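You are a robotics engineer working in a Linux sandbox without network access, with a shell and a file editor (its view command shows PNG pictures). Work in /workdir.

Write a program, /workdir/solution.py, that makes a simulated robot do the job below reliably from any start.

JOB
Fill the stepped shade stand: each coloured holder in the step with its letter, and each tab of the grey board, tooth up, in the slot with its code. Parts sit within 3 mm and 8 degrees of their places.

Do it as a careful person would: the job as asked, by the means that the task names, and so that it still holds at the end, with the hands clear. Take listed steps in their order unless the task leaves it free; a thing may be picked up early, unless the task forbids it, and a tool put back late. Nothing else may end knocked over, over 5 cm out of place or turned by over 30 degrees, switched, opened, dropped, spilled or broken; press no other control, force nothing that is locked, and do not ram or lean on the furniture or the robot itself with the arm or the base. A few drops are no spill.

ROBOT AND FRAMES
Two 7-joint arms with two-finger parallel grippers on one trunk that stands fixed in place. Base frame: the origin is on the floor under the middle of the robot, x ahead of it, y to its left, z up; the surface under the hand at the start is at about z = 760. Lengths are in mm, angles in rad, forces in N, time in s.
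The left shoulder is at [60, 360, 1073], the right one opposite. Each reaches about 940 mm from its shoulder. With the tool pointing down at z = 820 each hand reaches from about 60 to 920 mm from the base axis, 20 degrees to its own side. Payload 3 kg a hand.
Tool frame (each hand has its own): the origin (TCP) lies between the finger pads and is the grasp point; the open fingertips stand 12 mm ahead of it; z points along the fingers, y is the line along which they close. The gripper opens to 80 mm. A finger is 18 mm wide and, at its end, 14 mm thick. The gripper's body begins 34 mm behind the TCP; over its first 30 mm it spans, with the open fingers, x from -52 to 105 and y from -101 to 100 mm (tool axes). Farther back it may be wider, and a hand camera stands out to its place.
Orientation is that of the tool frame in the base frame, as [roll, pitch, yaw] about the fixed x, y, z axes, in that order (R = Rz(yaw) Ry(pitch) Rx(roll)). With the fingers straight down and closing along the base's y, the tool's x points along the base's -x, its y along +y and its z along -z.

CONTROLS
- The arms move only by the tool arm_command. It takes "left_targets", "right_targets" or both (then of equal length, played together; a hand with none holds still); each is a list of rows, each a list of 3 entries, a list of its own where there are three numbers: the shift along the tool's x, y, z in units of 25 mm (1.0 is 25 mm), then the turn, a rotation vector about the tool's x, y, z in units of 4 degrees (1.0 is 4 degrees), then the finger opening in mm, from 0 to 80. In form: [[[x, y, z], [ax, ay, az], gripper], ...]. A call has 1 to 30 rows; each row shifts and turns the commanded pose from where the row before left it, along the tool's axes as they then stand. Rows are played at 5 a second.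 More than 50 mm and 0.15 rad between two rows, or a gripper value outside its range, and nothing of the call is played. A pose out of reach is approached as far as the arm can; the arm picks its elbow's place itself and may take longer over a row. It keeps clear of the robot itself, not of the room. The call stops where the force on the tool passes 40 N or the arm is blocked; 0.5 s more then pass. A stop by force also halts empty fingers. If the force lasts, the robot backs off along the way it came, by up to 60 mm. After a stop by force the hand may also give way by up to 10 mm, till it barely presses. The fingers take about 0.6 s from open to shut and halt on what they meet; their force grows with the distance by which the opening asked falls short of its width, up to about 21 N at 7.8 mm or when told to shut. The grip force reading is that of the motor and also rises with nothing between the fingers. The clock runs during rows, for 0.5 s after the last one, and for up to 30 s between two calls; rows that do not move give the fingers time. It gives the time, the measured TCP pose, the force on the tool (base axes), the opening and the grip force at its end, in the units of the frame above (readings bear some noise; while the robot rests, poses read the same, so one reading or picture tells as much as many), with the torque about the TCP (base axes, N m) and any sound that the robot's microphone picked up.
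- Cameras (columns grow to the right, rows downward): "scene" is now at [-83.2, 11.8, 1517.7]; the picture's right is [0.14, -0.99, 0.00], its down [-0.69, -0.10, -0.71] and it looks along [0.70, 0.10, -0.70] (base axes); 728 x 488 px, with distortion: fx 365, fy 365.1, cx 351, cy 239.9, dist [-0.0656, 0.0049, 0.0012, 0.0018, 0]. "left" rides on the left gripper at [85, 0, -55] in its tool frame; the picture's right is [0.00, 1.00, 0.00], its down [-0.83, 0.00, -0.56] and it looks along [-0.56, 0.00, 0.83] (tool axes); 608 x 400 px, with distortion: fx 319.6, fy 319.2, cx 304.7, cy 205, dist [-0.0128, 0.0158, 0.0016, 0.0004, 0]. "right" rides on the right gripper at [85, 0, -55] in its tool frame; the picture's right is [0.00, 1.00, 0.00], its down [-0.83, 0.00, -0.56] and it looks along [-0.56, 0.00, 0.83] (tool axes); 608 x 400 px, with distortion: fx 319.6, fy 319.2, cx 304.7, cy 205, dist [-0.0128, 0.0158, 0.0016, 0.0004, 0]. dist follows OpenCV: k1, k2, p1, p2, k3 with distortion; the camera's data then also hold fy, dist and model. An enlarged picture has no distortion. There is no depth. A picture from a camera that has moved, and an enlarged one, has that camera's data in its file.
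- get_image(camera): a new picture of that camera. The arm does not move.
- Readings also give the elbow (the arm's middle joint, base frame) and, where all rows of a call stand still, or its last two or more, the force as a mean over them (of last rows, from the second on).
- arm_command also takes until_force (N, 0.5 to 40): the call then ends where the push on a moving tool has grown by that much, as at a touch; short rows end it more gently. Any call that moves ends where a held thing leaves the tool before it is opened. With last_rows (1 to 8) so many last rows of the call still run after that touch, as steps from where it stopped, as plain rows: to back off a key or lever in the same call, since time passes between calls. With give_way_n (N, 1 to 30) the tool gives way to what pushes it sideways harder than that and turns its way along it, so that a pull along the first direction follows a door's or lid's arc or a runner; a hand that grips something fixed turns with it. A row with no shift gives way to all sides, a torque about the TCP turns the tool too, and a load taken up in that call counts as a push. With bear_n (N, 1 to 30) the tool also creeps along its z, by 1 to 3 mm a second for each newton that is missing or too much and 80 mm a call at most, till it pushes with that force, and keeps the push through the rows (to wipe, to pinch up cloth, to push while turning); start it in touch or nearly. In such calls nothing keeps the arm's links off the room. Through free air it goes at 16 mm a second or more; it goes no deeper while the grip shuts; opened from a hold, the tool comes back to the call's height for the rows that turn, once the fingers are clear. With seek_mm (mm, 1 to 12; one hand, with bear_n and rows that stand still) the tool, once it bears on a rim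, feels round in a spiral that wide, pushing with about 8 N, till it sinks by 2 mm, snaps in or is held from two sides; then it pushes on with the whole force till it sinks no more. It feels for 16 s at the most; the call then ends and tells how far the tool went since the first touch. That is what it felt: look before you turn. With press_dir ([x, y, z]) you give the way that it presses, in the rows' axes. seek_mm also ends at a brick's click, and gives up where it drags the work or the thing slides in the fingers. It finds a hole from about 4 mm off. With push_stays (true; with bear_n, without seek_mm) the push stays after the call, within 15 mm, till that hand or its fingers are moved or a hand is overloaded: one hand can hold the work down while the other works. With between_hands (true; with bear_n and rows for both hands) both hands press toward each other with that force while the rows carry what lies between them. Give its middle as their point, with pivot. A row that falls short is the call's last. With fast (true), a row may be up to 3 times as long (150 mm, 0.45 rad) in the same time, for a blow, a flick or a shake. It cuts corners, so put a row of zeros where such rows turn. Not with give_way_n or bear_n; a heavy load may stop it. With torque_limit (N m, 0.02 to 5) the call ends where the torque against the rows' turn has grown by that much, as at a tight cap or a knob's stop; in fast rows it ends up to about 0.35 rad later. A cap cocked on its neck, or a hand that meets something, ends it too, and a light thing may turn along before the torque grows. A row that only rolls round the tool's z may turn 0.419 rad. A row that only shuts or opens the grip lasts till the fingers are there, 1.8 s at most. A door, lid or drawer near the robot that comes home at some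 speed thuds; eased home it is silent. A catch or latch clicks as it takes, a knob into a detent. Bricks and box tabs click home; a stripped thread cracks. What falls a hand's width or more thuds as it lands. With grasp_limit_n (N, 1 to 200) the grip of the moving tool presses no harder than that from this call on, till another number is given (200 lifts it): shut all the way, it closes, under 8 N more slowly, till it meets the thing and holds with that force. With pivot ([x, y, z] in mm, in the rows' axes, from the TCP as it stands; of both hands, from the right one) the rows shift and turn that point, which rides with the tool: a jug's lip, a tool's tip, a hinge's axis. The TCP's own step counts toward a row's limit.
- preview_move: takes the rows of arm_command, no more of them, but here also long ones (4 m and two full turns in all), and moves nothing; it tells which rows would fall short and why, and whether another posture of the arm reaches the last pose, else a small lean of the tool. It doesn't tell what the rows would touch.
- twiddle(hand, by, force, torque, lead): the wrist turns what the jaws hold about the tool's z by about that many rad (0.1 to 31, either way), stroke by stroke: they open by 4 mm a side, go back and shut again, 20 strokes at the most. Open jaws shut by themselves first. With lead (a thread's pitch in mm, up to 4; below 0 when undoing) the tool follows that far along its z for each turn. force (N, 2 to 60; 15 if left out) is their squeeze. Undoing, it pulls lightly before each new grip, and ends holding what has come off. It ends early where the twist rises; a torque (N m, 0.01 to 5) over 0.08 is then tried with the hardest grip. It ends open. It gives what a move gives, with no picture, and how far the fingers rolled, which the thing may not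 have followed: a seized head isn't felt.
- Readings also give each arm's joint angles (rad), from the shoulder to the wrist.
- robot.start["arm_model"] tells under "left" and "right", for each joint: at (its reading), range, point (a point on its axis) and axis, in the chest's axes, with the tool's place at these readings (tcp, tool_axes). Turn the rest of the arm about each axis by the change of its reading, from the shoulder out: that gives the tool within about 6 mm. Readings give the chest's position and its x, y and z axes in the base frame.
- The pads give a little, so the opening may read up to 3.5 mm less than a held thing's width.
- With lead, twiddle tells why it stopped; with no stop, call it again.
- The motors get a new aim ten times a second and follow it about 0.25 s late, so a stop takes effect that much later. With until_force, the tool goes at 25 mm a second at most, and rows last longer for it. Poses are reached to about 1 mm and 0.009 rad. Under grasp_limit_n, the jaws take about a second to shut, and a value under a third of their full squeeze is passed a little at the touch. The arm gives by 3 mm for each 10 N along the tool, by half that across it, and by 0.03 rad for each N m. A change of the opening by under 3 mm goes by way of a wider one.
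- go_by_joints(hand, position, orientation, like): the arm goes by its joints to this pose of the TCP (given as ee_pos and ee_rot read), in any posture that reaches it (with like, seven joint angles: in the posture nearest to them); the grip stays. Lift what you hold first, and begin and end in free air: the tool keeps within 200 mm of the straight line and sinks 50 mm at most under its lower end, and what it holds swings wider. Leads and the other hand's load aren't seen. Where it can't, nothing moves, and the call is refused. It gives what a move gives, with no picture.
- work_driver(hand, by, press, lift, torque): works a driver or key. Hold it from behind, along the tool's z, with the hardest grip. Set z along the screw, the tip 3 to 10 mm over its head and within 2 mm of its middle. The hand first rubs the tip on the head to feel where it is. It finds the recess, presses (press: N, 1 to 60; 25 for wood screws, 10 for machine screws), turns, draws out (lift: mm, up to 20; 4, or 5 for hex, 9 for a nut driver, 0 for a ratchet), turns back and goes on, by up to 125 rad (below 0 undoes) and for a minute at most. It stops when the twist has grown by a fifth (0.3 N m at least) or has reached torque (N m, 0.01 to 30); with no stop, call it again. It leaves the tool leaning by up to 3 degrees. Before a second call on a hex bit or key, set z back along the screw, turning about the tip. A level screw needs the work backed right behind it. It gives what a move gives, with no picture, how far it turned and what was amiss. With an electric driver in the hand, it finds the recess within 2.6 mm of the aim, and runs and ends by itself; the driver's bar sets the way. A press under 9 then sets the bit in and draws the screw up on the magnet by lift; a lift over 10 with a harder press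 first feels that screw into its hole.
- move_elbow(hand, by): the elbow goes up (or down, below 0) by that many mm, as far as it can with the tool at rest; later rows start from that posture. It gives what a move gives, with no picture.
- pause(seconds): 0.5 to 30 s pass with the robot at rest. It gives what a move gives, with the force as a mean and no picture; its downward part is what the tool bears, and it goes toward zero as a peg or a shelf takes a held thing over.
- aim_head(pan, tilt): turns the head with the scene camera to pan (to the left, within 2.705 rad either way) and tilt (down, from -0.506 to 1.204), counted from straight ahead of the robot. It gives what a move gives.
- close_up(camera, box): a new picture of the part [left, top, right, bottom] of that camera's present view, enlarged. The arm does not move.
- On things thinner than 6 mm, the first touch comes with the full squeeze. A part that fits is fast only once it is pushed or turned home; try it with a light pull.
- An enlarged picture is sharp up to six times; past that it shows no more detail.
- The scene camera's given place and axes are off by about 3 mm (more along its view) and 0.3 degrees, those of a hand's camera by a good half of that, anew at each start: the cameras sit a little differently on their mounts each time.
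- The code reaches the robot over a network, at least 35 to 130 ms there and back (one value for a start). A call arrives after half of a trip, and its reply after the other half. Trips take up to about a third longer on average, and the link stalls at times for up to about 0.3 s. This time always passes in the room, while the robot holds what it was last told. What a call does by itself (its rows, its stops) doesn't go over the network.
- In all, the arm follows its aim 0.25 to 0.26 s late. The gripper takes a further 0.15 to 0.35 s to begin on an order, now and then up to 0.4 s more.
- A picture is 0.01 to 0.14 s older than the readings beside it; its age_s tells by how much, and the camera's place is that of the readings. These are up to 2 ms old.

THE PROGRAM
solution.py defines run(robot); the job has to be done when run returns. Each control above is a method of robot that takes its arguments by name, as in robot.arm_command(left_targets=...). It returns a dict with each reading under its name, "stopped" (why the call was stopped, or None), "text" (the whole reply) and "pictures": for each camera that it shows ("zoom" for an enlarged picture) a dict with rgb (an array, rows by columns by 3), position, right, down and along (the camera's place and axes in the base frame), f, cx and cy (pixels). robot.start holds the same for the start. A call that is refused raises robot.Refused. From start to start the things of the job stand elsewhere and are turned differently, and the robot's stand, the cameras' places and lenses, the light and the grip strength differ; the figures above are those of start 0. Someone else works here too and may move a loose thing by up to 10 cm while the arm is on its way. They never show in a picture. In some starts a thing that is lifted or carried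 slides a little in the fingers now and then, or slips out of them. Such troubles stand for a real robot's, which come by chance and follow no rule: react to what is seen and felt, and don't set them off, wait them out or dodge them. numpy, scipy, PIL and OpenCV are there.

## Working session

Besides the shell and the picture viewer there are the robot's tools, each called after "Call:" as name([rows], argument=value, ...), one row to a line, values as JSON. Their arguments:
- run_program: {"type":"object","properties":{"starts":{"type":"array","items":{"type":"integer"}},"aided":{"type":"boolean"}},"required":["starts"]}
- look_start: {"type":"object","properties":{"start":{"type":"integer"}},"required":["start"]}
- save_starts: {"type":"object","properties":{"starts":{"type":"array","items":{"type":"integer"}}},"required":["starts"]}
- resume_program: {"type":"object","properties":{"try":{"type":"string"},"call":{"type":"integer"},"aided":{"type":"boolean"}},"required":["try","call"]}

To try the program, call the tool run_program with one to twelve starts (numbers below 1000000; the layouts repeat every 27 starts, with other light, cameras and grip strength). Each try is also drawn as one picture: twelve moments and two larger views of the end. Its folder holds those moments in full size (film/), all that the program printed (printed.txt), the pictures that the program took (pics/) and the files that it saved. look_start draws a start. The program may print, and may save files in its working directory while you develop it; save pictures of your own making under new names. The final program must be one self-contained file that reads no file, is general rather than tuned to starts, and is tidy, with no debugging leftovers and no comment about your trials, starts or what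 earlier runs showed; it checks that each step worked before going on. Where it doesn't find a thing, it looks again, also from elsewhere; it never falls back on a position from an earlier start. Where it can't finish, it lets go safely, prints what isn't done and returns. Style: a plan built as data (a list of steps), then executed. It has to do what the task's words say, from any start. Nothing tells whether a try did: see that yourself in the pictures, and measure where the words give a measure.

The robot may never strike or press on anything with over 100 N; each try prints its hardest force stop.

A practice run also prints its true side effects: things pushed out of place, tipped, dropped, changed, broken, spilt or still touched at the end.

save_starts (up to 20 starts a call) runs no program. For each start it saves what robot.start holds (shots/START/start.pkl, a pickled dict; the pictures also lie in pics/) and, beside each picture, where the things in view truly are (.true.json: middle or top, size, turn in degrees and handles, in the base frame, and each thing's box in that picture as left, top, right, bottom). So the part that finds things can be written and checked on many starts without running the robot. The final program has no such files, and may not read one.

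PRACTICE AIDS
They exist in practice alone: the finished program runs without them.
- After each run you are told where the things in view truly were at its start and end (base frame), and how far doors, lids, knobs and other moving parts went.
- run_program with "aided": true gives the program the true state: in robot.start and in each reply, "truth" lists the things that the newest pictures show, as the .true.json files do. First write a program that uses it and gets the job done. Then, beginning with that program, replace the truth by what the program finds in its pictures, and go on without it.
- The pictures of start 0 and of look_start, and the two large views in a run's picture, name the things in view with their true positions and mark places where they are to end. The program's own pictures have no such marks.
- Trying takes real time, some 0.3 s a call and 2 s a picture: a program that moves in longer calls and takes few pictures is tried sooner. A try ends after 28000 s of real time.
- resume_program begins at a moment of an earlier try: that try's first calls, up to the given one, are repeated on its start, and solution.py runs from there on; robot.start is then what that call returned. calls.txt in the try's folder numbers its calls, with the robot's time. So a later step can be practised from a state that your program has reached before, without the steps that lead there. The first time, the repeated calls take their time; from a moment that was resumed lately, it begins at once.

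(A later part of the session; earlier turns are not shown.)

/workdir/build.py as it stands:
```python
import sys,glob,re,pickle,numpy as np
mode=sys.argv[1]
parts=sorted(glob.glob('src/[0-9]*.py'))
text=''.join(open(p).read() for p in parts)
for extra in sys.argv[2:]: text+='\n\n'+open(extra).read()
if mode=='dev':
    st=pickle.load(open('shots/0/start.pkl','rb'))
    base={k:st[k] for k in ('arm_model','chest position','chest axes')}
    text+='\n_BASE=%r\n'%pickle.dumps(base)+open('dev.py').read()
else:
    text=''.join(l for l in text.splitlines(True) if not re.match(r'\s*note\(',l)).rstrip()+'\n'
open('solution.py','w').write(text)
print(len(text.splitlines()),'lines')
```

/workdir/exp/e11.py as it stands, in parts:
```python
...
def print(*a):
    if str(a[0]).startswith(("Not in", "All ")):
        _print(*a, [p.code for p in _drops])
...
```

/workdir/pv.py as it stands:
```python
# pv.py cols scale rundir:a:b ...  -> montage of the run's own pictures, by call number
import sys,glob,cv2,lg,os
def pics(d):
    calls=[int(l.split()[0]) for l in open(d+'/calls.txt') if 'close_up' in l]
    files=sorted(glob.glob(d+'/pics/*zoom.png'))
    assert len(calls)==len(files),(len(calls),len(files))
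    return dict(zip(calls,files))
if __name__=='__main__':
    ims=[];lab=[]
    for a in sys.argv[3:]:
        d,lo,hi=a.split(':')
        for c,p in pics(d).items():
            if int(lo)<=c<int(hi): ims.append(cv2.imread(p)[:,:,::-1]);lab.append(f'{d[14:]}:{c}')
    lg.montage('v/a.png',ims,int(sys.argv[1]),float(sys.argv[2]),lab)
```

View /workdir/v/a.png

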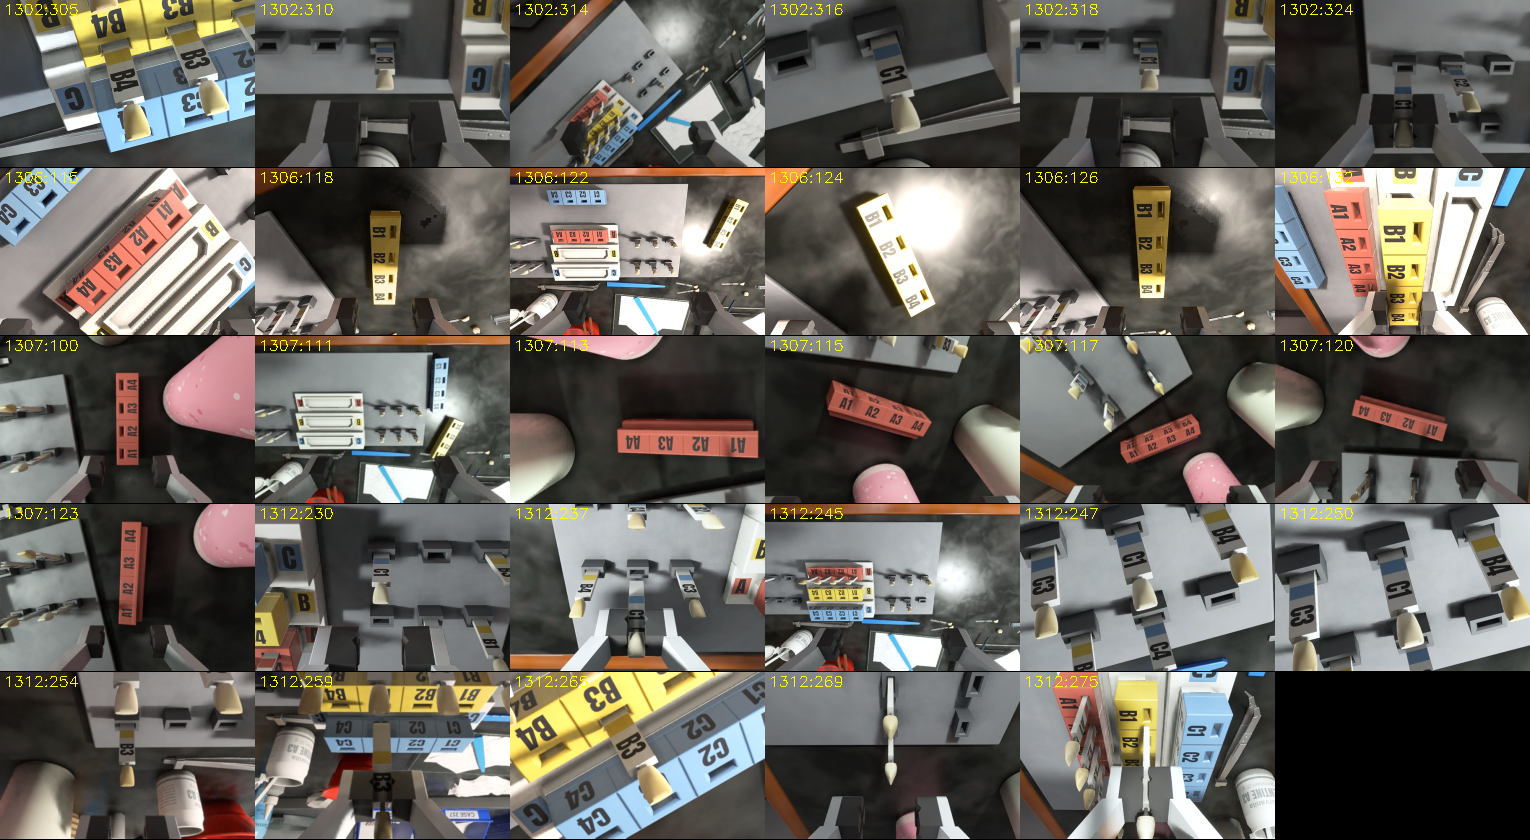

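Call:
run_program(starts=[1313,1314,1315,1316,1317,1318,1319,1320,1321,1322,1323,1324])

```text
start 1313: the program ran to its end; ended at 585 s after 356 calls; force stops 0; side effects: none; picture: runs/038_start1313/film.png
truly, at the start (base frame, mm): sample tab middle [748.0, 252.0, 794.0], turned -90.0 degrees; sample tab middle [800.0, 286.0, 794.0], turned -90.0 degrees; sample tab middle [748.0, 2.0, 794.0], turned -90.0 degrees; sample tab middle [800.0, -32.0, 794.0], turned -90.0 degrees; tab holder middle [687.0, -40.0, 778.0], turned -109.0 degrees; sample tab middle [748.0, -66.0, 794.0], turned -90.0 degrees; sample tab middle [800.0, 218.0, 794.0], turned -90.0 degrees; sample tab middle [800.0, -66.0, 794.0], turned -90.0 degrees; sample tab middle [748.0, 286.0, 794.0], turned -90.0 degrees; tab holder middle [661.0, 313.0, 778.0], turned 104.0 degrees; sample tab middle [800.0, 2.0, 794.0], turned -90.0 degrees; sample tab middle [748.0, -32.0, 794.0], turned -90.0 degrees; sample tab middle [748.0, 218.0, 794.0], turned -90.0 degrees; sample tab middle [800.0, 252.0, 794.0], turned -90.0 degrees; tab holder middle [769.0, -151.0, 772.0], turned 10.0 degrees; pink flask lid middle [788.0, -243.0, 975.0], turned -90.0 degrees
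truly, at the end (base frame, mm): sample tab middle [740.0, 147.0, 814.0], turned -90.0 degrees; sample tab middle [740.0, 122.0, 814.0], turned -90.0 degrees; sample tab middle [741.0, 97.0, 814.0], turned -90.0 degrees; sample tab middle [740.0, 72.0, 814.0], turned -90.0 degrees; tab holder middle [734.0, 110.0, 788.0], turned -90.0 degrees; sample tab middle [778.0, 147.0, 825.0], turned -90.0 degrees; sample tab middle [778.0, 122.0, 825.0], turned -90.0 degrees; sample tab middle [778.0, 97.0, 825.0], turned -90.0 degrees; sample tab middle [778.0, 72.0, 825.0], turned -90.0 degrees; tab holder middle [772.0, 110.0, 799.0], turned -90.0 degrees; sample tab middle [816.0, 147.0, 836.0], turned -90.0 degrees; sample tab middle [816.0, 122.0, 836.0], turned -90.0 degrees; sample tab middle [816.0, 97.0, 836.0], turned -90.0 degrees; sample tab middle [817.0, 72.0, 836.0], turned -90.0 degrees; tab holder middle [810.0, 110.0, 810.0], turned -90.0 degrees
truly, parts that move: lamp head turns from 0 (shut) to 35 (open) degrees: -0 at the start, -0 to -0 on the way, -0 at the end; lamp button slides from 0 (shut) to 3 (open) mm: -0 at the start, -0 to -0 on the way, -0 at the end; powder jar lid turns from 0 (shut) to 170 (open) degrees: 128 at the start, 128 to 128 on the way, 128 at the end; tweezers slide lock slides from 0 (shut) to 80 (open) mm: 0 at the start, 0 to 0 on the way, 0 at the end
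All holders and tabs are in their places.

start 1314: the program ran to its end; ended at 642 s after 389 calls; force stops 0; side effects: none; picture: runs/038_start1314/film.png
truly, at the start (base frame, mm): sample tab middle [698.0, 202.0, 794.0], turned -90.0 degrees; sample tab middle [750.0, 236.0, 794.0], turned -90.0 degrees; sample tab middle [698.0, -48.0, 794.0], turned -90.0 degrees; sample tab middle [750.0, -82.0, 794.0], turned -90.0 degrees; tab holder middle [607.0, 70.0, 778.0], turned -45.0 degrees; sample tab middle [698.0, -116.0, 794.0], turned -90.0 degrees; sample tab middle [750.0, 168.0, 794.0], turned -90.0 degrees; sample tab middle [750.0, -116.0, 794.0], turned -90.0 degrees; sample tab middle [698.0, 236.0, 794.0], turned -90.0 degrees; tab holder middle [594.0, 254.0, 778.0], turned -116.0 degrees; sample tab middle [750.0, -48.0, 794.0], turned -90.0 degrees; sample tab middle [698.0, -82.0, 794.0], turned -90.0 degrees; sample tab middle [698.0, 168.0, 794.0], turned -90.0 degrees; sample tab middle [750.0, 202.0, 794.0], turned -90.0 degrees; tab holder middle [847.0, -322.0, 772.0], turned -56.0 degrees; pink flask lid middle [738.0, -293.0, 975.0], turned -90.0 degrees
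truly, at the end (base frame, mm): sample tab middle [691.0, 97.0, 814.0], turned -90.0 degrees; sample tab middle [691.0, 72.0, 814.0], turned -90.0 degrees; sample tab middle [690.0, 47.0, 814.0], turned -90.0 degrees; sample tab middle [690.0, 23.0, 814.0], turned -90.0 degrees; tab holder middle [684.0, 60.0, 788.0], turned -90.0 degrees; sample tab middle [728.0, 97.0, 825.0], turned -90.0 degrees; sample tab middle [728.0, 72.0, 825.0], turned -90.0 degrees; sample tab middle [728.0, 47.0, 825.0], turned -90.0 degrees; sample tab middle [728.0, 22.0, 825.0], turned -90.0 degrees; tab holder middle [722.0, 60.0, 799.0], turned -90.0 degrees; sample tab middle [766.0, 97.0, 836.0], turned -90.0 degrees; sample tab middle [766.0, 72.0, 836.0], turned -90.0 degrees; sample tab middle [766.0, 47.0, 836.0], turned -90.0 degrees; sample tab middle [766.0, 22.0, 836.0], turned -90.0 degrees; tab holder middle [760.0, 60.0, 810.0], turned -90.0 degrees; pink flask lid middle [738.0, -293.0, 975.0], turned -90.0 degrees
truly, parts that move: lamp head turns from 0 (shut) to 35 (open) degrees: -0 at the start, -0 to -0 on the way, -0 at the end; powder jar lid turns from 0 (shut) to 170 (open) degrees: 128 at the start, 128 to 128 on the way, 128 at the end; tweezers slide lock slides from 0 (shut) to 80 (open) mm: 0 at the start, 0 to 0 on the way, 0 at the end
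All holders and tabs are in their places.

start 1315: the program ran to its end; ended at 617 s after 383 calls; force stops 0; side effects: none; picture: runs/038_start1315/film.png
truly, at the start (base frame, mm): sample tab middle [648.0, 102.0, 794.0], turned -90.0 degrees; sample tab middle [700.0, 136.0, 794.0], turned -90.0 degrees; sample tab middle [648.0, -148.0, 794.0], turned -90.0 degrees; sample tab middle [700.0, -182.0, 794.0], turned -90.0 degrees; tab holder middle [507.0, -221.0, 772.0], turned 99.0 degrees; sample tab middle [648.0, -216.0, 794.0], turned -90.0 degrees; sample tab middle [700.0, 68.0, 794.0], turned -90.0 degrees; sample tab middle [700.0, -216.0, 794.0], turned -90.0 degrees; sample tab middle [648.0, 136.0, 794.0], turned -90.0 degrees; tab holder middle [564.0, 130.0, 778.0], turned 165.0 degrees; sample tab middle [700.0, -148.0, 794.0], turned -90.0 degrees; sample tab middle [648.0, -182.0, 794.0], turned -90.0 degrees; sample tab middle [648.0, 68.0, 794.0], turned -90.0 degrees; sample tab middle [700.0, 102.0, 794.0], turned -90.0 degrees; tab holder middle [553.0, -65.0, 778.0], turned -153.0 degrees; pink flask lid middle [688.0, -393.0, 975.0], turned -90.0 degrees
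truly, at the end (base frame, mm): sample tab middle [640.0, -2.0, 814.0], turned -90.0 degrees; sample tab middle [640.0, -27.0, 814.0], turned -90.0 degrees; sample tab middle [640.0, -52.0, 814.0], turned -90.0 degrees; sample tab middle [640.0, -77.0, 814.0], turned -90.0 degrees; tab holder middle [634.0, -40.0, 788.0], turned -90.0 degrees; sample tab middle [678.0, -3.0, 825.0], turned -90.0 degrees; sample tab middle [679.0, -28.0, 825.0], turned -90.0 degrees; sample tab middle [678.0, -53.0, 825.0], turned -90.0 degrees; sample tab middle [678.0, -78.0, 825.0], turned -90.0 degrees; tab holder middle [672.0, -40.0, 799.0], turned -90.0 degrees; sample tab middle [716.0, -2.0, 836.0], turned -90.0 degrees; sample tab middle [716.0, -28.0, 836.0], turned -90.0 degrees; sample tab middle [716.0, -53.0, 836.0], turned -90.0 degrees; sample tab middle [716.0, -77.0, 836.0], turned -90.0 degrees; tab holder middle [710.0, -40.0, 810.0], turned -90.0 degrees; pink flask lid middle [688.0, -393.0, 975.0], turned -90.0 degrees
truly, parts that move: lamp head turns from 0 (shut) to 35 (open) degrees: -0 at the start, -0 to -0 on the way, -0 at the end; powder jar lid turns from 0 (shut) to 170 (open) degrees: 128 at the start, 128 to 128 on the way, 128 at the end; tweezers slide lock slides from 0 (shut) to 80 (open) mm: 0 at the start, 0 to 0 on the way, 0 at the end
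All holders and tabs are in their places.

start 1316: the program ran to its end; ended at 714 s after 432 calls; force stops 0; side effects: none; picture: runs/038_start1316/film.png
truly, at the start (base frame, mm): sample tab middle [748.0, 52.0, 794.0], turned -90.0 degrees; sample tab middle [800.0, 86.0, 794.0], turned -90.0 degrees; sample tab middle [748.0, -198.0, 794.0], turned -90.0 degrees; sample tab middle [800.0, -232.0, 794.0], turned -90.0 degrees; tab holder middle [699.0, -243.0, 778.0], turned -98.0 degrees; sample tab middle [748.0, -266.0, 794.0], turned -90.0 degrees; sample tab middle [800.0, 18.0, 794.0], turned -90.0 degrees; sample tab middle [800.0, -266.0, 794.0], turned -90.0 degrees; sample tab middle [748.0, 86.0, 794.0], turned -90.0 degrees; tab holder middle [793.0, 181.0, 772.0], turned 133.0 degrees; sample tab middle [800.0, -198.0, 794.0], turned -90.0 degrees; sample tab middle [748.0, -232.0, 794.0], turned -90.0 degrees; sample tab middle [748.0, 18.0, 794.0], turned -90.0 degrees; sample tab middle [800.0, 52.0, 794.0], turned -90.0 degrees; tab holder middle [671.0, -71.0, 778.0], turned 103.0 degrees; lamp head middle [823.0, 340.0, 1257.0], turned to -0.0 degrees (shut 0.0, open 35.0)
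truly, at the end (base frame, mm): sample tab middle [740.0, -53.0, 814.0], turned -89.0 degrees; sample tab middle [740.0, -78.0, 814.0], turned -90.0 degrees; sample tab middle [741.0, -103.0, 814.0], turned -90.0 degrees; sample tab middle [740.0, -128.0, 814.0], turned -90.0 degrees; tab holder middle [734.0, -90.0, 788.0], turned -90.0 degrees; sample tab middle [779.0, -53.0, 825.0], turned -90.0 degrees; sample tab middle [778.0, -78.0, 825.0], turned -90.0 degrees; sample tab middle [778.0, -103.0, 825.0], turned -90.0 degrees; sample tab middle [778.0, -128.0, 825.0], turned -90.0 degrees; tab holder middle [772.0, -90.0, 799.0], turned -90.0 degrees; sample tab middle [816.0, -53.0, 836.0], turned -90.0 degrees; sample tab middle [816.0, -78.0, 836.0], turned -90.0 degrees; sample tab middle [816.0, -103.0, 836.0], turned -90.0 degrees; sample tab middle [816.0, -128.0, 836.0], turned -90.0 degrees; tab holder middle [810.0, -90.0, 810.0], turned -90.0 degrees; pink flask lid middle [788.0, -443.0, 975.0], turned -90.0 degrees
truly, parts that move: lamp head turns from 0 (shut) to 35 (open) degrees: -0 at the start, -0 to -0 on the way, -0 at the end; lamp button slides from 0 (shut) to 3 (open) mm: -0 at the start, -0 to -0 on the way, -0 at the end; powder jar lid turns from 0 (shut) to 170 (open) degrees: 128 at the start, 128 to 128 on the way, 128 at the end; tweezers slide lock slides from 0 (shut) to 80 (open) mm: 0 at the start, 0 to 0 on the way, 0 at the end
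tab C1: tab C1 has missed its place
All holders and tabs are in their places.

start 1317: the program ran to its end; ended at 645 s after 379 calls; force stops 0; side effects: none; picture: runs/038_start1317/film.png
truly, at the start (base frame, mm): sample tab middle [698.0, 202.0, 794.0], turned -90.0 degrees; sample tab middle [750.0, 236.0, 794.0], turned -90.0 degrees; sample tab middle [698.0, -48.0, 794.0], turned -90.0 degrees; sample tab middle [750.0, -82.0, 794.0], turned -90.0 degrees; tab holder middle [646.0, -264.0, 772.0], turned -126.0 degrees; sample tab middle [698.0, -116.0, 794.0], turned -90.0 degrees; sample tab middle [750.0, 168.0, 794.0], turned -90.0 degrees; sample tab middle [750.0, -116.0, 794.0], turned -90.0 degrees; sample tab middle [698.0, 236.0, 794.0], turned -90.0 degrees; tab holder middle [740.0, 357.0, 772.0], turned 147.0 degrees; sample tab middle [750.0, -48.0, 794.0], turned -90.0 degrees; sample tab middle [698.0, -82.0, 794.0], turned -90.0 degrees; sample tab middle [698.0, 168.0, 794.0], turned -90.0 degrees; sample tab middle [750.0, 202.0, 794.0], turned -90.0 degrees; tab holder middle [651.0, 239.0, 778.0], turned 103.0 degrees; pink flask lid middle [738.0, -293.0, 975.0], turned -90.0 degrees
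truly, at the end (base frame, mm): sample tab middle [690.0, 97.0, 814.0], turned -90.0 degrees; sample tab middle [690.0, 72.0, 814.0], turned -90.0 degrees; sample tab middle [690.0, 47.0, 814.0], turned -90.0 degrees; sample tab middle [690.0, 22.0, 814.0], turned -90.0 degrees; tab holder middle [684.0, 60.0, 788.0], turned -90.0 degrees; sample tab middle [728.0, 97.0, 825.0], turned -90.0 degrees; sample tab middle [728.0, 72.0, 825.0], turned -90.0 degrees; sample tab middle [728.0, 47.0, 825.0], turned -90.0 degrees; sample tab middle [728.0, 22.0, 825.0], turned -90.0 degrees; tab holder middle [722.0, 60.0, 799.0], turned -90.0 degrees; sample tab middle [766.0, 97.0, 836.0], turned -90.0 degrees; sample tab middle [766.0, 72.0, 836.0], turned -90.0 degrees; sample tab middle [766.0, 47.0, 836.0], turned -90.0 degrees; sample tab middle [765.0, 22.0, 836.0], turned -90.0 degrees; tab holder middle [760.0, 60.0, 810.0], turned -90.0 degrees; pink flask lid middle [738.0, -293.0, 975.0], turned -90.0 degrees
truly, parts that move: lamp head turns from 0 (shut) to 35 (open) degrees: -0 at the start, -0 to -0 on the way, -0 at the end; lamp button slides from 0 (shut) to 3 (open) mm: -0 at the start, -0 to -0 on the way, -0 at the end; powder jar lid turns from 0 (shut) to 170 (open) degrees: 128 at the start, 128 to 128 on the way, 128 at the end; tweezers slide lock slides from 0 (shut) to 80 (open) mm: 0 at the start, 0 to 0 on the way, 0 at the end
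All holders and tabs are in their places.

start 1318: the program ran to its end; ended at 608 s after 358 calls; force stops 0; side effects: none; picture: runs/038_start1318/film.png
truly, at the start (base frame, mm): sample tab middle [698.0, 152.0, 794.0], turned -90.0 degrees; sample tab middle [750.0, 186.0, 794.0], turned -90.0 degrees; sample tab middle [698.0, -98.0, 794.0], turned -90.0 degrees; sample tab middle [750.0, -132.0, 794.0], turned -90.0 degrees; tab holder middle [582.0, -141.0, 777.0], turned -108.0 degrees; sample tab middle [698.0, -166.0, 794.0], turned -90.0 degrees; sample tab middle [750.0, 118.0, 794.0], turned -90.0 degrees; sample tab middle [750.0, -166.0, 794.0], turned -90.0 degrees; sample tab middle [698.0, 186.0, 794.0], turned -90.0 degrees; tab holder middle [650.0, 224.0, 777.0], turned 106.0 degrees; sample tab middle [750.0, -98.0, 794.0], turned -90.0 degrees; sample tab middle [698.0, -132.0, 794.0], turned -90.0 degrees; sample tab middle [698.0, 118.0, 794.0], turned -90.0 degrees; sample tab middle [750.0, 152.0, 794.0], turned -90.0 degrees; tab holder middle [615.0, 10.0, 778.0], turned -90.0 degrees; pink flask lid middle [738.0, -343.0, 975.0], turned -90.0 degrees
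truly, at the end (base frame, mm): sample tab middle [691.0, 47.0, 814.0], turned -90.0 degrees; sample tab middle [690.0, 22.0, 814.0], turned -90.0 degrees; sample tab middle [690.0, -3.0, 814.0], turned -90.0 degrees; sample tab middle [690.0, -28.0, 814.0], turned -90.0 degrees; tab holder middle [684.0, 10.0, 788.0], turned -90.0 degrees; sample tab middle [728.0, 47.0, 825.0], turned -90.0 degrees; sample tab middle [728.0, 22.0, 825.0], turned -90.0 degrees; sample tab middle [728.0, -3.0, 825.0], turned -90.0 degrees; sample tab middle [728.0, -28.0, 825.0], turned -90.0 degrees; tab holder middle [722.0, 10.0, 799.0], turned -90.0 degrees; sample tab middle [767.0, 47.0, 836.0], turned -90.0 degrees; sample tab middle [766.0, 23.0, 836.0], turned -90.0 degrees; sample tab middle [766.0, -3.0, 836.0], turned -90.0 degrees; sample tab middle [765.0, -27.0, 836.0], turned -90.0 degrees; tab holder middle [760.0, 10.0, 810.0], turned -90.0 degrees; pink flask lid middle [738.0, -343.0, 975.0], turned -90.0 degrees
truly, parts that move: lamp head turns from 0 (shut) to 35 (open) degrees: -0 at the start, -0 to -0 on the way, -0 at the end; powder jar lid turns from 0 (shut) to 170 (open) degrees: 128 at the start, 128 to 128 on the way, 128 at the end; tweezers slide lock slides from 0 (shut) to 80 (open) mm: 0 at the start, 0 to 0 on the way, 0 at the end
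All holders and tabs are in their places.

start 1319: the program ran to its end; ended at 669 s after 419 calls; force stops 0; side effects: none; picture: runs/038_start1319/film.png
truly, at the start (base frame, mm): sample tab middle [748.0, 202.0, 794.0], turned -90.0 degrees; sample tab middle [800.0, 236.0, 794.0], turned -90.0 degrees; sample tab middle [748.0, -48.0, 794.0], turned -90.0 degrees; sample tab middle [800.0, -82.0, 794.0], turned -90.0 degrees; tab holder middle [666.0, 219.0, 778.0], turned 132.0 degrees; sample tab middle [748.0, -116.0, 794.0], turned -90.0 degrees; sample tab middle [800.0, 168.0, 794.0], turned -90.0 degrees; sample tab middle [800.0, -116.0, 794.0], turned -90.0 degrees; sample tab middle [748.0, 236.0, 794.0], turned -90.0 degrees; tab holder middle [733.0, 323.0, 772.0], turned -2.0 degrees; sample tab middle [800.0, -48.0, 794.0], turned -90.0 degrees; sample tab middle [748.0, -82.0, 794.0], turned -90.0 degrees; sample tab middle [748.0, 168.0, 794.0], turned -90.0 degrees; sample tab middle [800.0, 202.0, 794.0], turned -90.0 degrees; tab holder middle [705.0, -194.0, 772.0], turned -154.0 degrees; shade board middle [740.0, 60.0, 769.0], turned -90.0 degrees
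truly, at the end (base frame, mm): sample tab middle [740.0, 98.0, 814.0], turned -90.0 degrees; sample tab middle [740.0, 73.0, 814.0], turned -90.0 degrees; sample tab middle [740.0, 48.0, 814.0], turned -90.0 degrees; sample tab middle [740.0, 23.0, 814.0], turned -90.0 degrees; tab holder middle [734.0, 60.0, 788.0], turned -90.0 degrees; sample tab middle [778.0, 98.0, 825.0], turned -90.0 degrees; sample tab middle [777.0, 73.0, 825.0], turned -90.0 degrees; sample tab middle [778.0, 48.0, 825.0], turned -90.0 degrees; sample tab middle [778.0, 23.0, 825.0], turned -90.0 degrees; tab holder middle [772.0, 60.0, 799.0], turned -90.0 degrees; sample tab middle [816.0, 97.0, 836.0], turned -90.0 degrees; sample tab middle [816.0, 72.0, 836.0], turned -90.0 degrees; sample tab middle [816.0, 47.0, 836.0], turned -90.0 degrees; sample tab middle [816.0, 22.0, 836.0], turned -90.0 degrees; tab holder middle [810.0, 60.0, 810.0], turned -90.0 degrees; pink flask lid middle [788.0, -293.0, 975.0], turned -90.0 degrees
truly, parts that move: lamp head turns from 0 (shut) to 35 (open) degrees: -0 at the start, -0 to -0 on the way, -0 at the end; lamp button slides from 0 (shut) to 3 (open) mm: -0 at the start, -0 to -0 on the way, -0 at the end; powder jar lid turns from 0 (shut) to 170 (open) degrees: 128 at the start, 128 to 128 on the way, 128 at the end; tweezers slide lock slides from 0 (shut) to 80 (open) mm: 0 at the start, 0 to 0 on the way, 0 at the end
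holder C: holder C is not properly between the fingers
All holders and tabs are in their places.

start 1320: the program ran to its end; ended at 586 s after 351 calls; force stops 0; side effects: none; picture: runs/038_start1320/film.png
truly, at the start (base frame, mm): sample tab middle [748.0, 252.0, 794.0], turned -90.0 degrees; sample tab middle [800.0, 286.0, 794.0], turned -90.0 degrees; sample tab middle [748.0, 2.0, 794.0], turned -90.0 degrees; sample tab middle [800.0, -32.0, 794.0], turned -90.0 degrees; tab holder middle [673.0, -120.0, 776.0], turned 120.0 degrees; sample tab middle [748.0, -66.0, 794.0], turned -90.0 degrees; sample tab middle [800.0, 218.0, 794.0], turned -90.0 degrees; sample tab middle [800.0, -66.0, 794.0], turned -90.0 degrees; sample tab middle [748.0, 286.0, 794.0], turned -90.0 degrees; tab holder middle [645.0, 291.0, 778.0], turned -121.0 degrees; sample tab middle [800.0, 2.0, 794.0], turned -90.0 degrees; sample tab middle [748.0, -32.0, 794.0], turned -90.0 degrees; sample tab middle [748.0, 218.0, 794.0], turned -90.0 degrees; sample tab middle [800.0, 252.0, 794.0], turned -90.0 degrees; tab holder middle [641.0, 116.0, 778.0], turned -56.0 degrees; lamp button middle [807.0, 500.0, 1302.0], slid to -0.0 (shut 0.0, open 3.0)
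truly, at the end (base frame, mm): sample tab middle [740.0, 147.0, 814.0], turned -90.0 degrees; sample tab middle [740.0, 122.0, 814.0], turned -90.0 degrees; sample tab middle [740.0, 97.0, 814.0], turned -90.0 degrees; sample tab middle [740.0, 72.0, 814.0], turned -90.0 degrees; tab holder middle [734.0, 110.0, 788.0], turned -90.0 degrees; sample tab middle [778.0, 148.0, 825.0], turned -90.0 degrees; sample tab middle [778.0, 123.0, 825.0], turned -90.0 degrees; sample tab middle [778.0, 98.0, 825.0], turned -90.0 degrees; sample tab middle [778.0, 73.0, 825.0], turned -90.0 degrees; tab holder middle [772.0, 110.0, 799.0], turned -90.0 degrees; sample tab middle [816.0, 148.0, 836.0], turned -90.0 degrees; sample tab middle [816.0, 123.0, 836.0], turned -90.0 degrees; sample tab middle [817.0, 98.0, 836.0], turned -90.0 degrees; sample tab middle [816.0, 73.0, 836.0], turned -90.0 degrees; tab holder middle [810.0, 110.0, 810.0], turned -90.0 degrees
truly, parts that move: lamp button slides from 0 (shut) to 3 (open) mm: -0 at the start, -0 to -0 on the way, -0 at the end; lamp head turns from 0 (shut) to 35 (open) degrees: -0 at the start, -0 to -0 on the way, -0 at the end; powder jar lid turns from 0 (shut) to 170 (open) degrees: 128 at the start, 128 to 128 on the way, 128 at the end; tweezers slide lock slides from 0 (shut) to 80 (open) mm: 0 at the start, 0 to 0 on the way, 0 at the end
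All holders and tabs are in their places.

start 1321: the program ran to its end; ended at 579 s after 354 calls; force stops 0; side effects: none; picture: runs/038_start1321/film.png
truly, at the start (base frame, mm): sample tab middle [648.0, 152.0, 794.0], turned -90.0 degrees; sample tab middle [700.0, 186.0, 794.0], turned -90.0 degrees; sample tab middle [648.0, -98.0, 794.0], turned -90.0 degrees; sample tab middle [700.0, -132.0, 794.0], turned -90.0 degrees; tab holder middle [580.0, -290.0, 772.0], turned -167.0 degrees; sample tab middle [648.0, -166.0, 794.0], turned -90.0 degrees; sample tab middle [700.0, 118.0, 794.0], turned -90.0 degrees; sample tab middle [700.0, -166.0, 794.0], turned -90.0 degrees; sample tab middle [648.0, 186.0, 794.0], turned -90.0 degrees; tab holder middle [599.0, 145.0, 778.0], turned 116.0 degrees; sample tab middle [700.0, -98.0, 794.0], turned -90.0 degrees; sample tab middle [648.0, -132.0, 794.0], turned -90.0 degrees; sample tab middle [648.0, 118.0, 794.0], turned -90.0 degrees; sample tab middle [700.0, 152.0, 794.0], turned -90.0 degrees; tab holder middle [585.0, -3.0, 778.0], turned 95.0 degrees; pink flask lid middle [688.0, -343.0, 975.0], turned -90.0 degrees
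truly, at the end (base frame, mm): sample tab middle [640.0, 47.0, 814.0], turned -90.0 degrees; sample tab middle [640.0, 22.0, 814.0], turned -90.0 degrees; sample tab middle [640.0, -2.0, 814.0], turned -90.0 degrees; sample tab middle [640.0, -28.0, 814.0], turned -90.0 degrees; tab holder middle [634.0, 10.0, 788.0], turned -90.0 degrees; sample tab middle [678.0, 47.0, 825.0], turned -90.0 degrees; sample tab middle [678.0, 22.0, 825.0], turned -90.0 degrees; sample tab middle [678.0, -3.0, 825.0], turned -90.0 degrees; sample tab middle [677.0, -28.0, 825.0], turned -90.0 degrees; tab holder middle [672.0, 10.0, 799.0], turned -90.0 degrees; sample tab middle [716.0, 47.0, 836.0], turned -90.0 degrees; sample tab middle [716.0, 22.0, 836.0], turned -90.0 degrees; sample tab middle [716.0, -3.0, 836.0], turned -90.0 degrees; sample tab middle [716.0, -28.0, 836.0], turned -90.0 degrees; tab holder middle [710.0, 10.0, 810.0], turned -90.0 degrees; pink flask lid middle [688.0, -343.0, 975.0], turned -90.0 degrees
truly, parts that move: lamp head turns from 0 (shut) to 35 (open) degrees: -0 at the start, -0 to -0 on the way, -0 at the end; powder jar lid turns from 0 (shut) to 170 (open) degrees: 128 at the start, 128 to 128 on the way, 128 at the end; tweezers slide lock slides from 0 (shut) to 80 (open) mm: 0 at the start, 0 to 0 on the way, 0 at the end
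All holders and tabs are in their places.

start 1322: the program ran to its end; ended at 650 s after 397 calls; force stops 0; side effects: none; picture: runs/038_start1322/film.png
truly, at the start (base frame, mm): sample tab middle [698.0, 152.0, 794.0], turned -90.0 degrees; sample tab middle [750.0, 186.0, 794.0], turned -90.0 degrees; sample tab middle [698.0, -98.0, 794.0], turned -90.0 degrees; sample tab middle [750.0, -132.0, 794.0], turned -90.0 degrees; tab holder middle [722.0, -253.0, 772.0], turned 163.0 degrees; sample tab middle [698.0, -166.0, 794.0], turned -90.0 degrees; sample tab middle [750.0, 118.0, 794.0], turned -90.0 degrees; sample tab middle [750.0, -166.0, 794.0], turned -90.0 degrees; sample tab middle [698.0, 186.0, 794.0], turned -90.0 degrees; tab holder middle [769.0, 308.0, 772.0], turned 94.0 degrees; sample tab middle [750.0, -98.0, 794.0], turned -90.0 degrees; sample tab middle [698.0, -132.0, 794.0], turned -90.0 degrees; sample tab middle [698.0, 118.0, 794.0], turned -90.0 degrees; sample tab middle [750.0, 152.0, 794.0], turned -90.0 degrees; tab holder middle [615.0, 10.0, 778.0], turned -90.0 degrees; pink flask lid middle [738.0, -343.0, 975.0], turned -90.0 degrees
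truly, at the end (base frame, mm): sample tab middle [690.0, 47.0, 814.0], turned -90.0 degrees; sample tab middle [691.0, 22.0, 814.0], turned -90.0 degrees; sample tab middle [690.0, -3.0, 814.0], turned -90.0 degrees; sample tab middle [690.0, -28.0, 814.0], turned -90.0 degrees; tab holder middle [684.0, 10.0, 788.0], turned -90.0 degrees; sample tab middle [728.0, 48.0, 825.0], turned -90.0 degrees; sample tab middle [728.0, 23.0, 825.0], turned -90.0 degrees; sample tab middle [728.0, -2.0, 825.0], turned -90.0 degrees; sample tab middle [728.0, -28.0, 825.0], turned -90.0 degrees; tab holder middle [722.0, 10.0, 799.0], turned -90.0 degrees; sample tab middle [766.0, 47.0, 836.0], turned -90.0 degrees; sample tab middle [766.0, 23.0, 836.0], turned -90.0 degrees; sample tab middle [766.0, -2.0, 836.0], turned -90.0 degrees; sample tab middle [767.0, -27.0, 836.0], turned -90.0 degrees; tab holder middle [760.0, 10.0, 810.0], turned -90.0 degrees; pink flask lid middle [738.0, -343.0, 975.0], turned -90.0 degrees
truly, parts that move: lamp head turns from 0 (shut) to 35 (open) degrees: -0 at the start, -0 to -0 on the way, -0 at the end; lamp button slides from 0 (shut) to 3 (open) mm: -0 at the start, -0 to -0 on the way, -0 at the end; powder jar lid turns from 0 (shut) to 170 (open) degrees: 128 at the start, 128 to 128 on the way, 128 at the end; tweezers slide lock slides from 0 (shut) to 80 (open) mm: 0 at the start, 0 to 0 on the way, 0 at the end
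All holders and tabs are in their places.

start 1323: the program ran to its end; ended at 495 s after 322 calls; force stops 0; side effects: none; picture: runs/038_start1323/film.png
truly, at the start (base frame, mm): sample tab middle [648.0, 252.0, 794.0], turned -90.0 degrees; sample tab middle [700.0, 286.0, 794.0], turned -90.0 degrees; sample tab middle [648.0, 2.0, 794.0], turned -90.0 degrees; sample tab middle [700.0, -32.0, 794.0], turned -90.0 degrees; tab holder middle [636.0, -125.0, 772.0], turned -14.0 degrees; sample tab middle [648.0, -66.0, 794.0], turned -90.0 degrees; sample tab middle [700.0, 218.0, 794.0], turned -90.0 degrees; sample tab middle [700.0, -66.0, 794.0], turned -90.0 degrees; sample tab middle [648.0, 286.0, 794.0], turned -90.0 degrees; tab holder middle [560.0, 320.0, 777.0], turned 135.0 degrees; sample tab middle [700.0, 2.0, 794.0], turned -90.0 degrees; sample tab middle [648.0, -32.0, 794.0], turned -90.0 degrees; sample tab middle [648.0, 218.0, 794.0], turned -90.0 degrees; sample tab middle [700.0, 252.0, 794.0], turned -90.0 degrees; tab holder middle [565.0, 110.0, 778.0], turned -90.0 degrees; pink flask lid middle [688.0, -243.0, 975.0], turned -90.0 degrees
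truly, at the end (base frame, mm): sample tab middle [640.0, 148.0, 814.0], turned -90.0 degrees; sample tab middle [640.0, 123.0, 814.0], turned -90.0 degrees; sample tab middle [640.0, 98.0, 814.0], turned -90.0 degrees; sample tab middle [640.0, 73.0, 814.0], turned -90.0 degrees; tab holder middle [634.0, 110.0, 788.0], turned -90.0 degrees; sample tab middle [678.0, 148.0, 825.0], turned -90.0 degrees; sample tab middle [678.0, 123.0, 825.0], turned -90.0 degrees; sample tab middle [678.0, 98.0, 825.0], turned -90.0 degrees; sample tab middle [678.0, 73.0, 825.0], turned -91.0 degrees; tab holder middle [672.0, 110.0, 799.0], turned -90.0 degrees; sample tab middle [716.0, 148.0, 836.0], turned -90.0 degrees; sample tab middle [716.0, 123.0, 836.0], turned -90.0 degrees; sample tab middle [716.0, 98.0, 836.0], turned -90.0 degrees; sample tab middle [716.0, 73.0, 836.0], turned -90.0 degrees; tab holder middle [710.0, 110.0, 810.0], turned -90.0 degrees; pink flask lid middle [688.0, -243.0, 975.0], turned -90.0 degrees
truly, parts that move: lamp head turns from 0 (shut) to 35 (open) degrees: -0 at the start, -0 to -0 on the way, -0 at the end; lamp button slides from 0 (shut) to 3 (open) mm: -0 at the start, -0 to -0 on the way, -0 at the end; powder jar lid turns from 0 (shut) to 170 (open) degrees: 128 at the start, 128 to 128 on the way, 128 at the end; tweezers slide lock slides from 0 (shut) to 80 (open) mm: 0 at the start, 0 to 0 on the way, 0 at the end
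All holders and tabs are in their places.

start 1324: the program ran to its end; ended at 606 s after 346 calls; force stops 0; side effects: none; picture: runs/038_start1324/film.png
truly, at the start (base frame, mm): sample tab middle [648.0, 102.0, 794.0], turned -90.0 degrees; sample tab middle [700.0, 136.0, 794.0], turned -90.0 degrees; sample tab middle [648.0, -148.0, 794.0], turned -90.0 degrees; sample tab middle [700.0, -182.0, 794.0], turned -90.0 degrees; tab holder middle [584.0, -252.0, 777.0], turned -96.0 degrees; sample tab middle [648.0, -216.0, 794.0], turned -90.0 degrees; sample tab middle [700.0, 68.0, 794.0], turned -90.0 degrees; sample tab middle [700.0, -216.0, 794.0], turned -90.0 degrees; sample tab middle [648.0, 136.0, 794.0], turned -90.0 degrees; tab holder middle [506.0, 77.0, 772.0], turned -77.0 degrees; sample tab middle [700.0, -148.0, 794.0], turned -90.0 degrees; sample tab middle [648.0, -182.0, 794.0], turned -90.0 degrees; sample tab middle [648.0, 68.0, 794.0], turned -90.0 degrees; sample tab middle [700.0, 102.0, 794.0], turned -90.0 degrees; tab holder middle [575.0, -84.0, 778.0], turned -84.0 degrees; pink flask lid middle [688.0, -393.0, 975.0], turned -90.0 degrees
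truly, at the end (base frame, mm): sample tab middle [640.0, -3.0, 814.0], turned -90.0 degrees; sample tab middle [640.0, -28.0, 814.0], turned -90.0 degrees; sample tab middle [640.0, -53.0, 814.0], turned -90.0 degrees; sample tab middle [640.0, -78.0, 814.0], turned -90.0 degrees; tab holder middle [634.0, -40.0, 788.0], turned -90.0 degrees; sample tab middle [677.0, -3.0, 825.0], turned -90.0 degrees; sample tab middle [678.0, -28.0, 825.0], turned -90.0 degrees; sample tab middle [678.0, -53.0, 825.0], turned -90.0 degrees; sample tab middle [677.0, -78.0, 825.0], turned -90.0 degrees; tab holder middle [672.0, -40.0, 799.0], turned -90.0 degrees; sample tab middle [716.0, -2.0, 836.0], turned -90.0 degrees; sample tab middle [716.0, -27.0, 836.0], turned -90.0 degrees; sample tab middle [716.0, -52.0, 836.0], turned -90.0 degrees; sample tab middle [717.0, -78.0, 836.0], turned -90.0 degrees; tab holder middle [710.0, -40.0, 810.0], turned -90.0 degrees; pink flask lid middle [688.0, -393.0, 975.0], turned -90.0 degrees
truly, parts that move: lamp head turns from 0 (shut) to 35 (open) degrees: -0 at the start, -0 to -0 on the way, -0 at the end; powder jar lid turns from 0 (shut) to 170 (open) degrees: 128 at the start, 128 to 128 on the way, 128 at the end; tweezers slide lock slides from 0 (shut) to 80 (open) mm: 0 at the start, 0 to 0 on the way, 0 at the end
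All holders and tabs are in their places.
```

```bash
cd /workdir && python3 - <<'E'
import pv
for s in (1316,1319):
    print(s, [c for c in pv.pics(f'runs/038_start{s}') if c>90])
E
```

```text
1316 [91, 93, 95, 97, 99, 104, 110, 117, 121, 127, 133, 138, 144, 151, 153, 159, 168, 170, 175, 182, 184, 190, 197, 200, 205, 211, 213, 219, 227, 232, 237, 243, 245, 251, 257, 259, 265, 272, 274, 277, 279, 282, 287, 296, 298, 303, 309, 311, 318, 325, 327, 333, 338, 344, 346, 348, 353, 361, 363, 369, 375, 378, 383, 388, 394, 398, 404, 410, 412, 418, 425, 427, 429, 431]
1319 [92, 94, 96, 98, 100, 107, 113, 115, 121, 129, 134, 141, 149, 154, 163, 166, 169, 172, 179, 187, 192, 198, 206, 208, 214, 223, 226, 232, 239, 241, 247, 253, 258, 264, 270, 272, 277, 283, 287, 293, 299, 301, 308, 315, 317, 324, 334, 336, 341, 348, 350, 356, 364, 372, 380, 382, 389, 395, 397, 403, 412, 414, 416, 418]
```

```bash
cd /workdir && python3 pv.py 6 0.42 runs/038_start1316:259:312 runs/038_start1319:134:207
```

```text
(no output)
```

View /workdir/v/a.png

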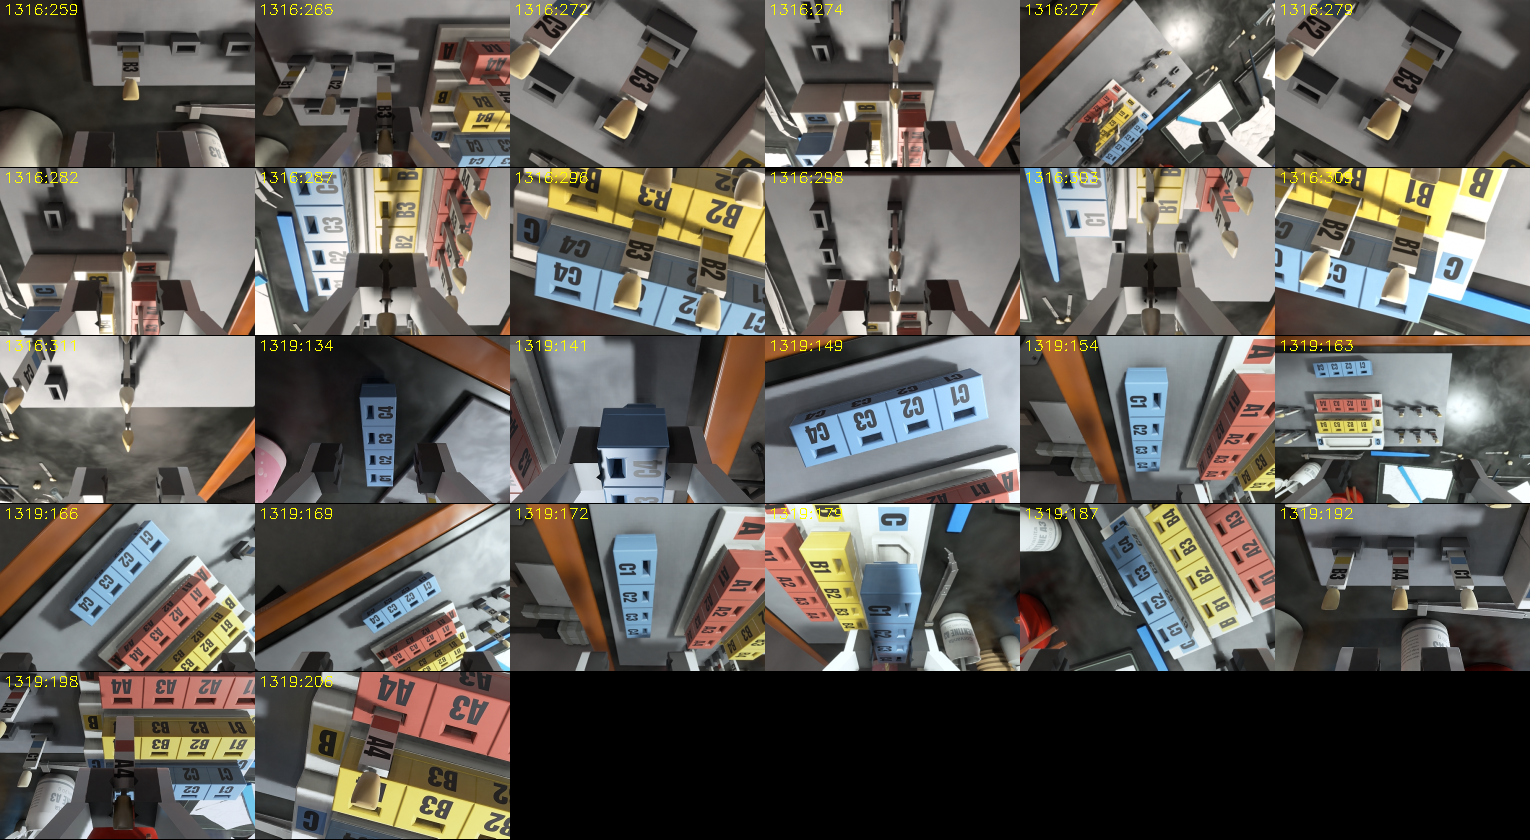

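```bash
cd /workdir && python3 pv.py 4 0.62 runs/038_start1316:327:362
```

```text
(no output)
```

View /workdir/v/a.png

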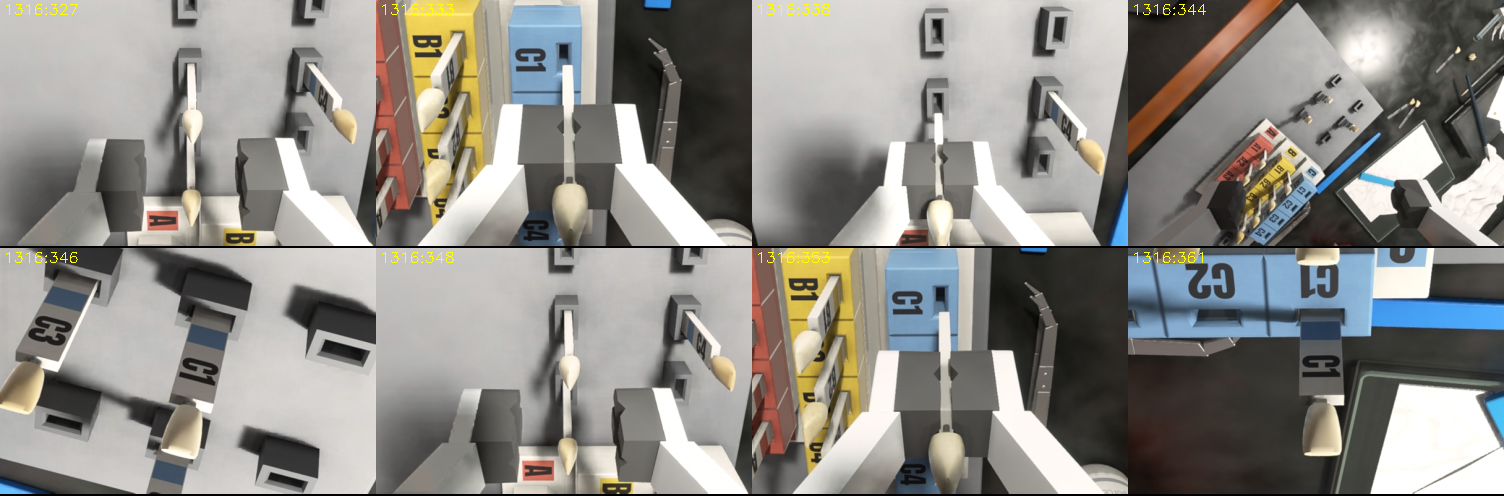

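```bash
cd /workdir && python3 build.py dev && cat dev.py | head -60 && cat lg2.py
```

```text
2426 lines


# ---- development wrapper
import pickle as _pk, time as _tm
class _Spy:
    def __init__(s, robot):
        s._r = robot; s.Refused = robot.Refused; s.start = dict(robot.start); s.n = 0; s.t = s.start.get('t'); s.truth = s.start.get('truth')
        if 'arm_model' not in s.start or 'left' not in s.start.get('pictures', {}):
            base = _pk.loads(_BASE)
            for k in base:
                if k == 'pictures' or k not in s.start: s.start[k] = base[k]
        s.f = open('log.pkl', 'wb'); s._keep('start', {}, s.start)
    def _keep(s, name, kw, r):
        r = dict(r)
        if r.get('pictures'):
            r['pictures'] = {k: dict(p, rgb=cv2.imencode('.png', p['rgb'])[1]) for k, p in r['pictures'].items()}
        _pk.dump((name, kw, r), s.f); s.f.flush()
    def __getattr__(s, name):
        def call(**kw):
            s.n += 1
            try:
                r = getattr(s._r, name)(**kw)
            except s.Refused as e:
                s._keep(name, kw, {'refused': str(e)}); raise
            s._keep(name, kw, r); s.t = r.get('t', s.t); s.reply = r
            return r
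        return call
_run = run
_DEV = None
def note(*a):
    line = ' '.join(str(np.round(np.asarray(x, float), 2).tolist()) if isinstance(x, (np.ndarray, float, np.floating)) else str(x) for x in a)
    with open('notes.txt', 'a') as f: f.write(f'[{_DEV.n} t{_DEV.t}] {line}\n')
def run(robot):
    global _DEV
    _DEV = _Spy(robot)
    t = _tm.process_time(); w = _tm.time()
    try:
        _run(_DEV)
    finally:
        note('END cpu', _tm.process_time() - t, 'wall', _tm.time() - w)
# lg2.py cols scale rundir:call,call ...
import pickle,sys,cv2,lg
def grab(d,calls):
    f=open(d+'/log.pkl','rb');out={}
    for i in range(max(calls)+1):
        n,kw,r=pickle.load(f)
        if i in calls and r.get('pictures'): out[i]=cv2.imdecode(list(r['pictures'].values())[0]['rgb'],1)
    return out
if __name__=='__main__':
    ims=[];lab=[]
    for a in sys.argv[3:]:
        d,c=a.split(':')
        for i,im in grab('runs/'+d,list(map(int,c.split(',')))).items(): ims.append(im);lab.append(f'{d[9:]}:{i}')
    lg.montage('v/a.png',ims,int(sys.argv[1]),float(sys.argv[2]),lab)
```

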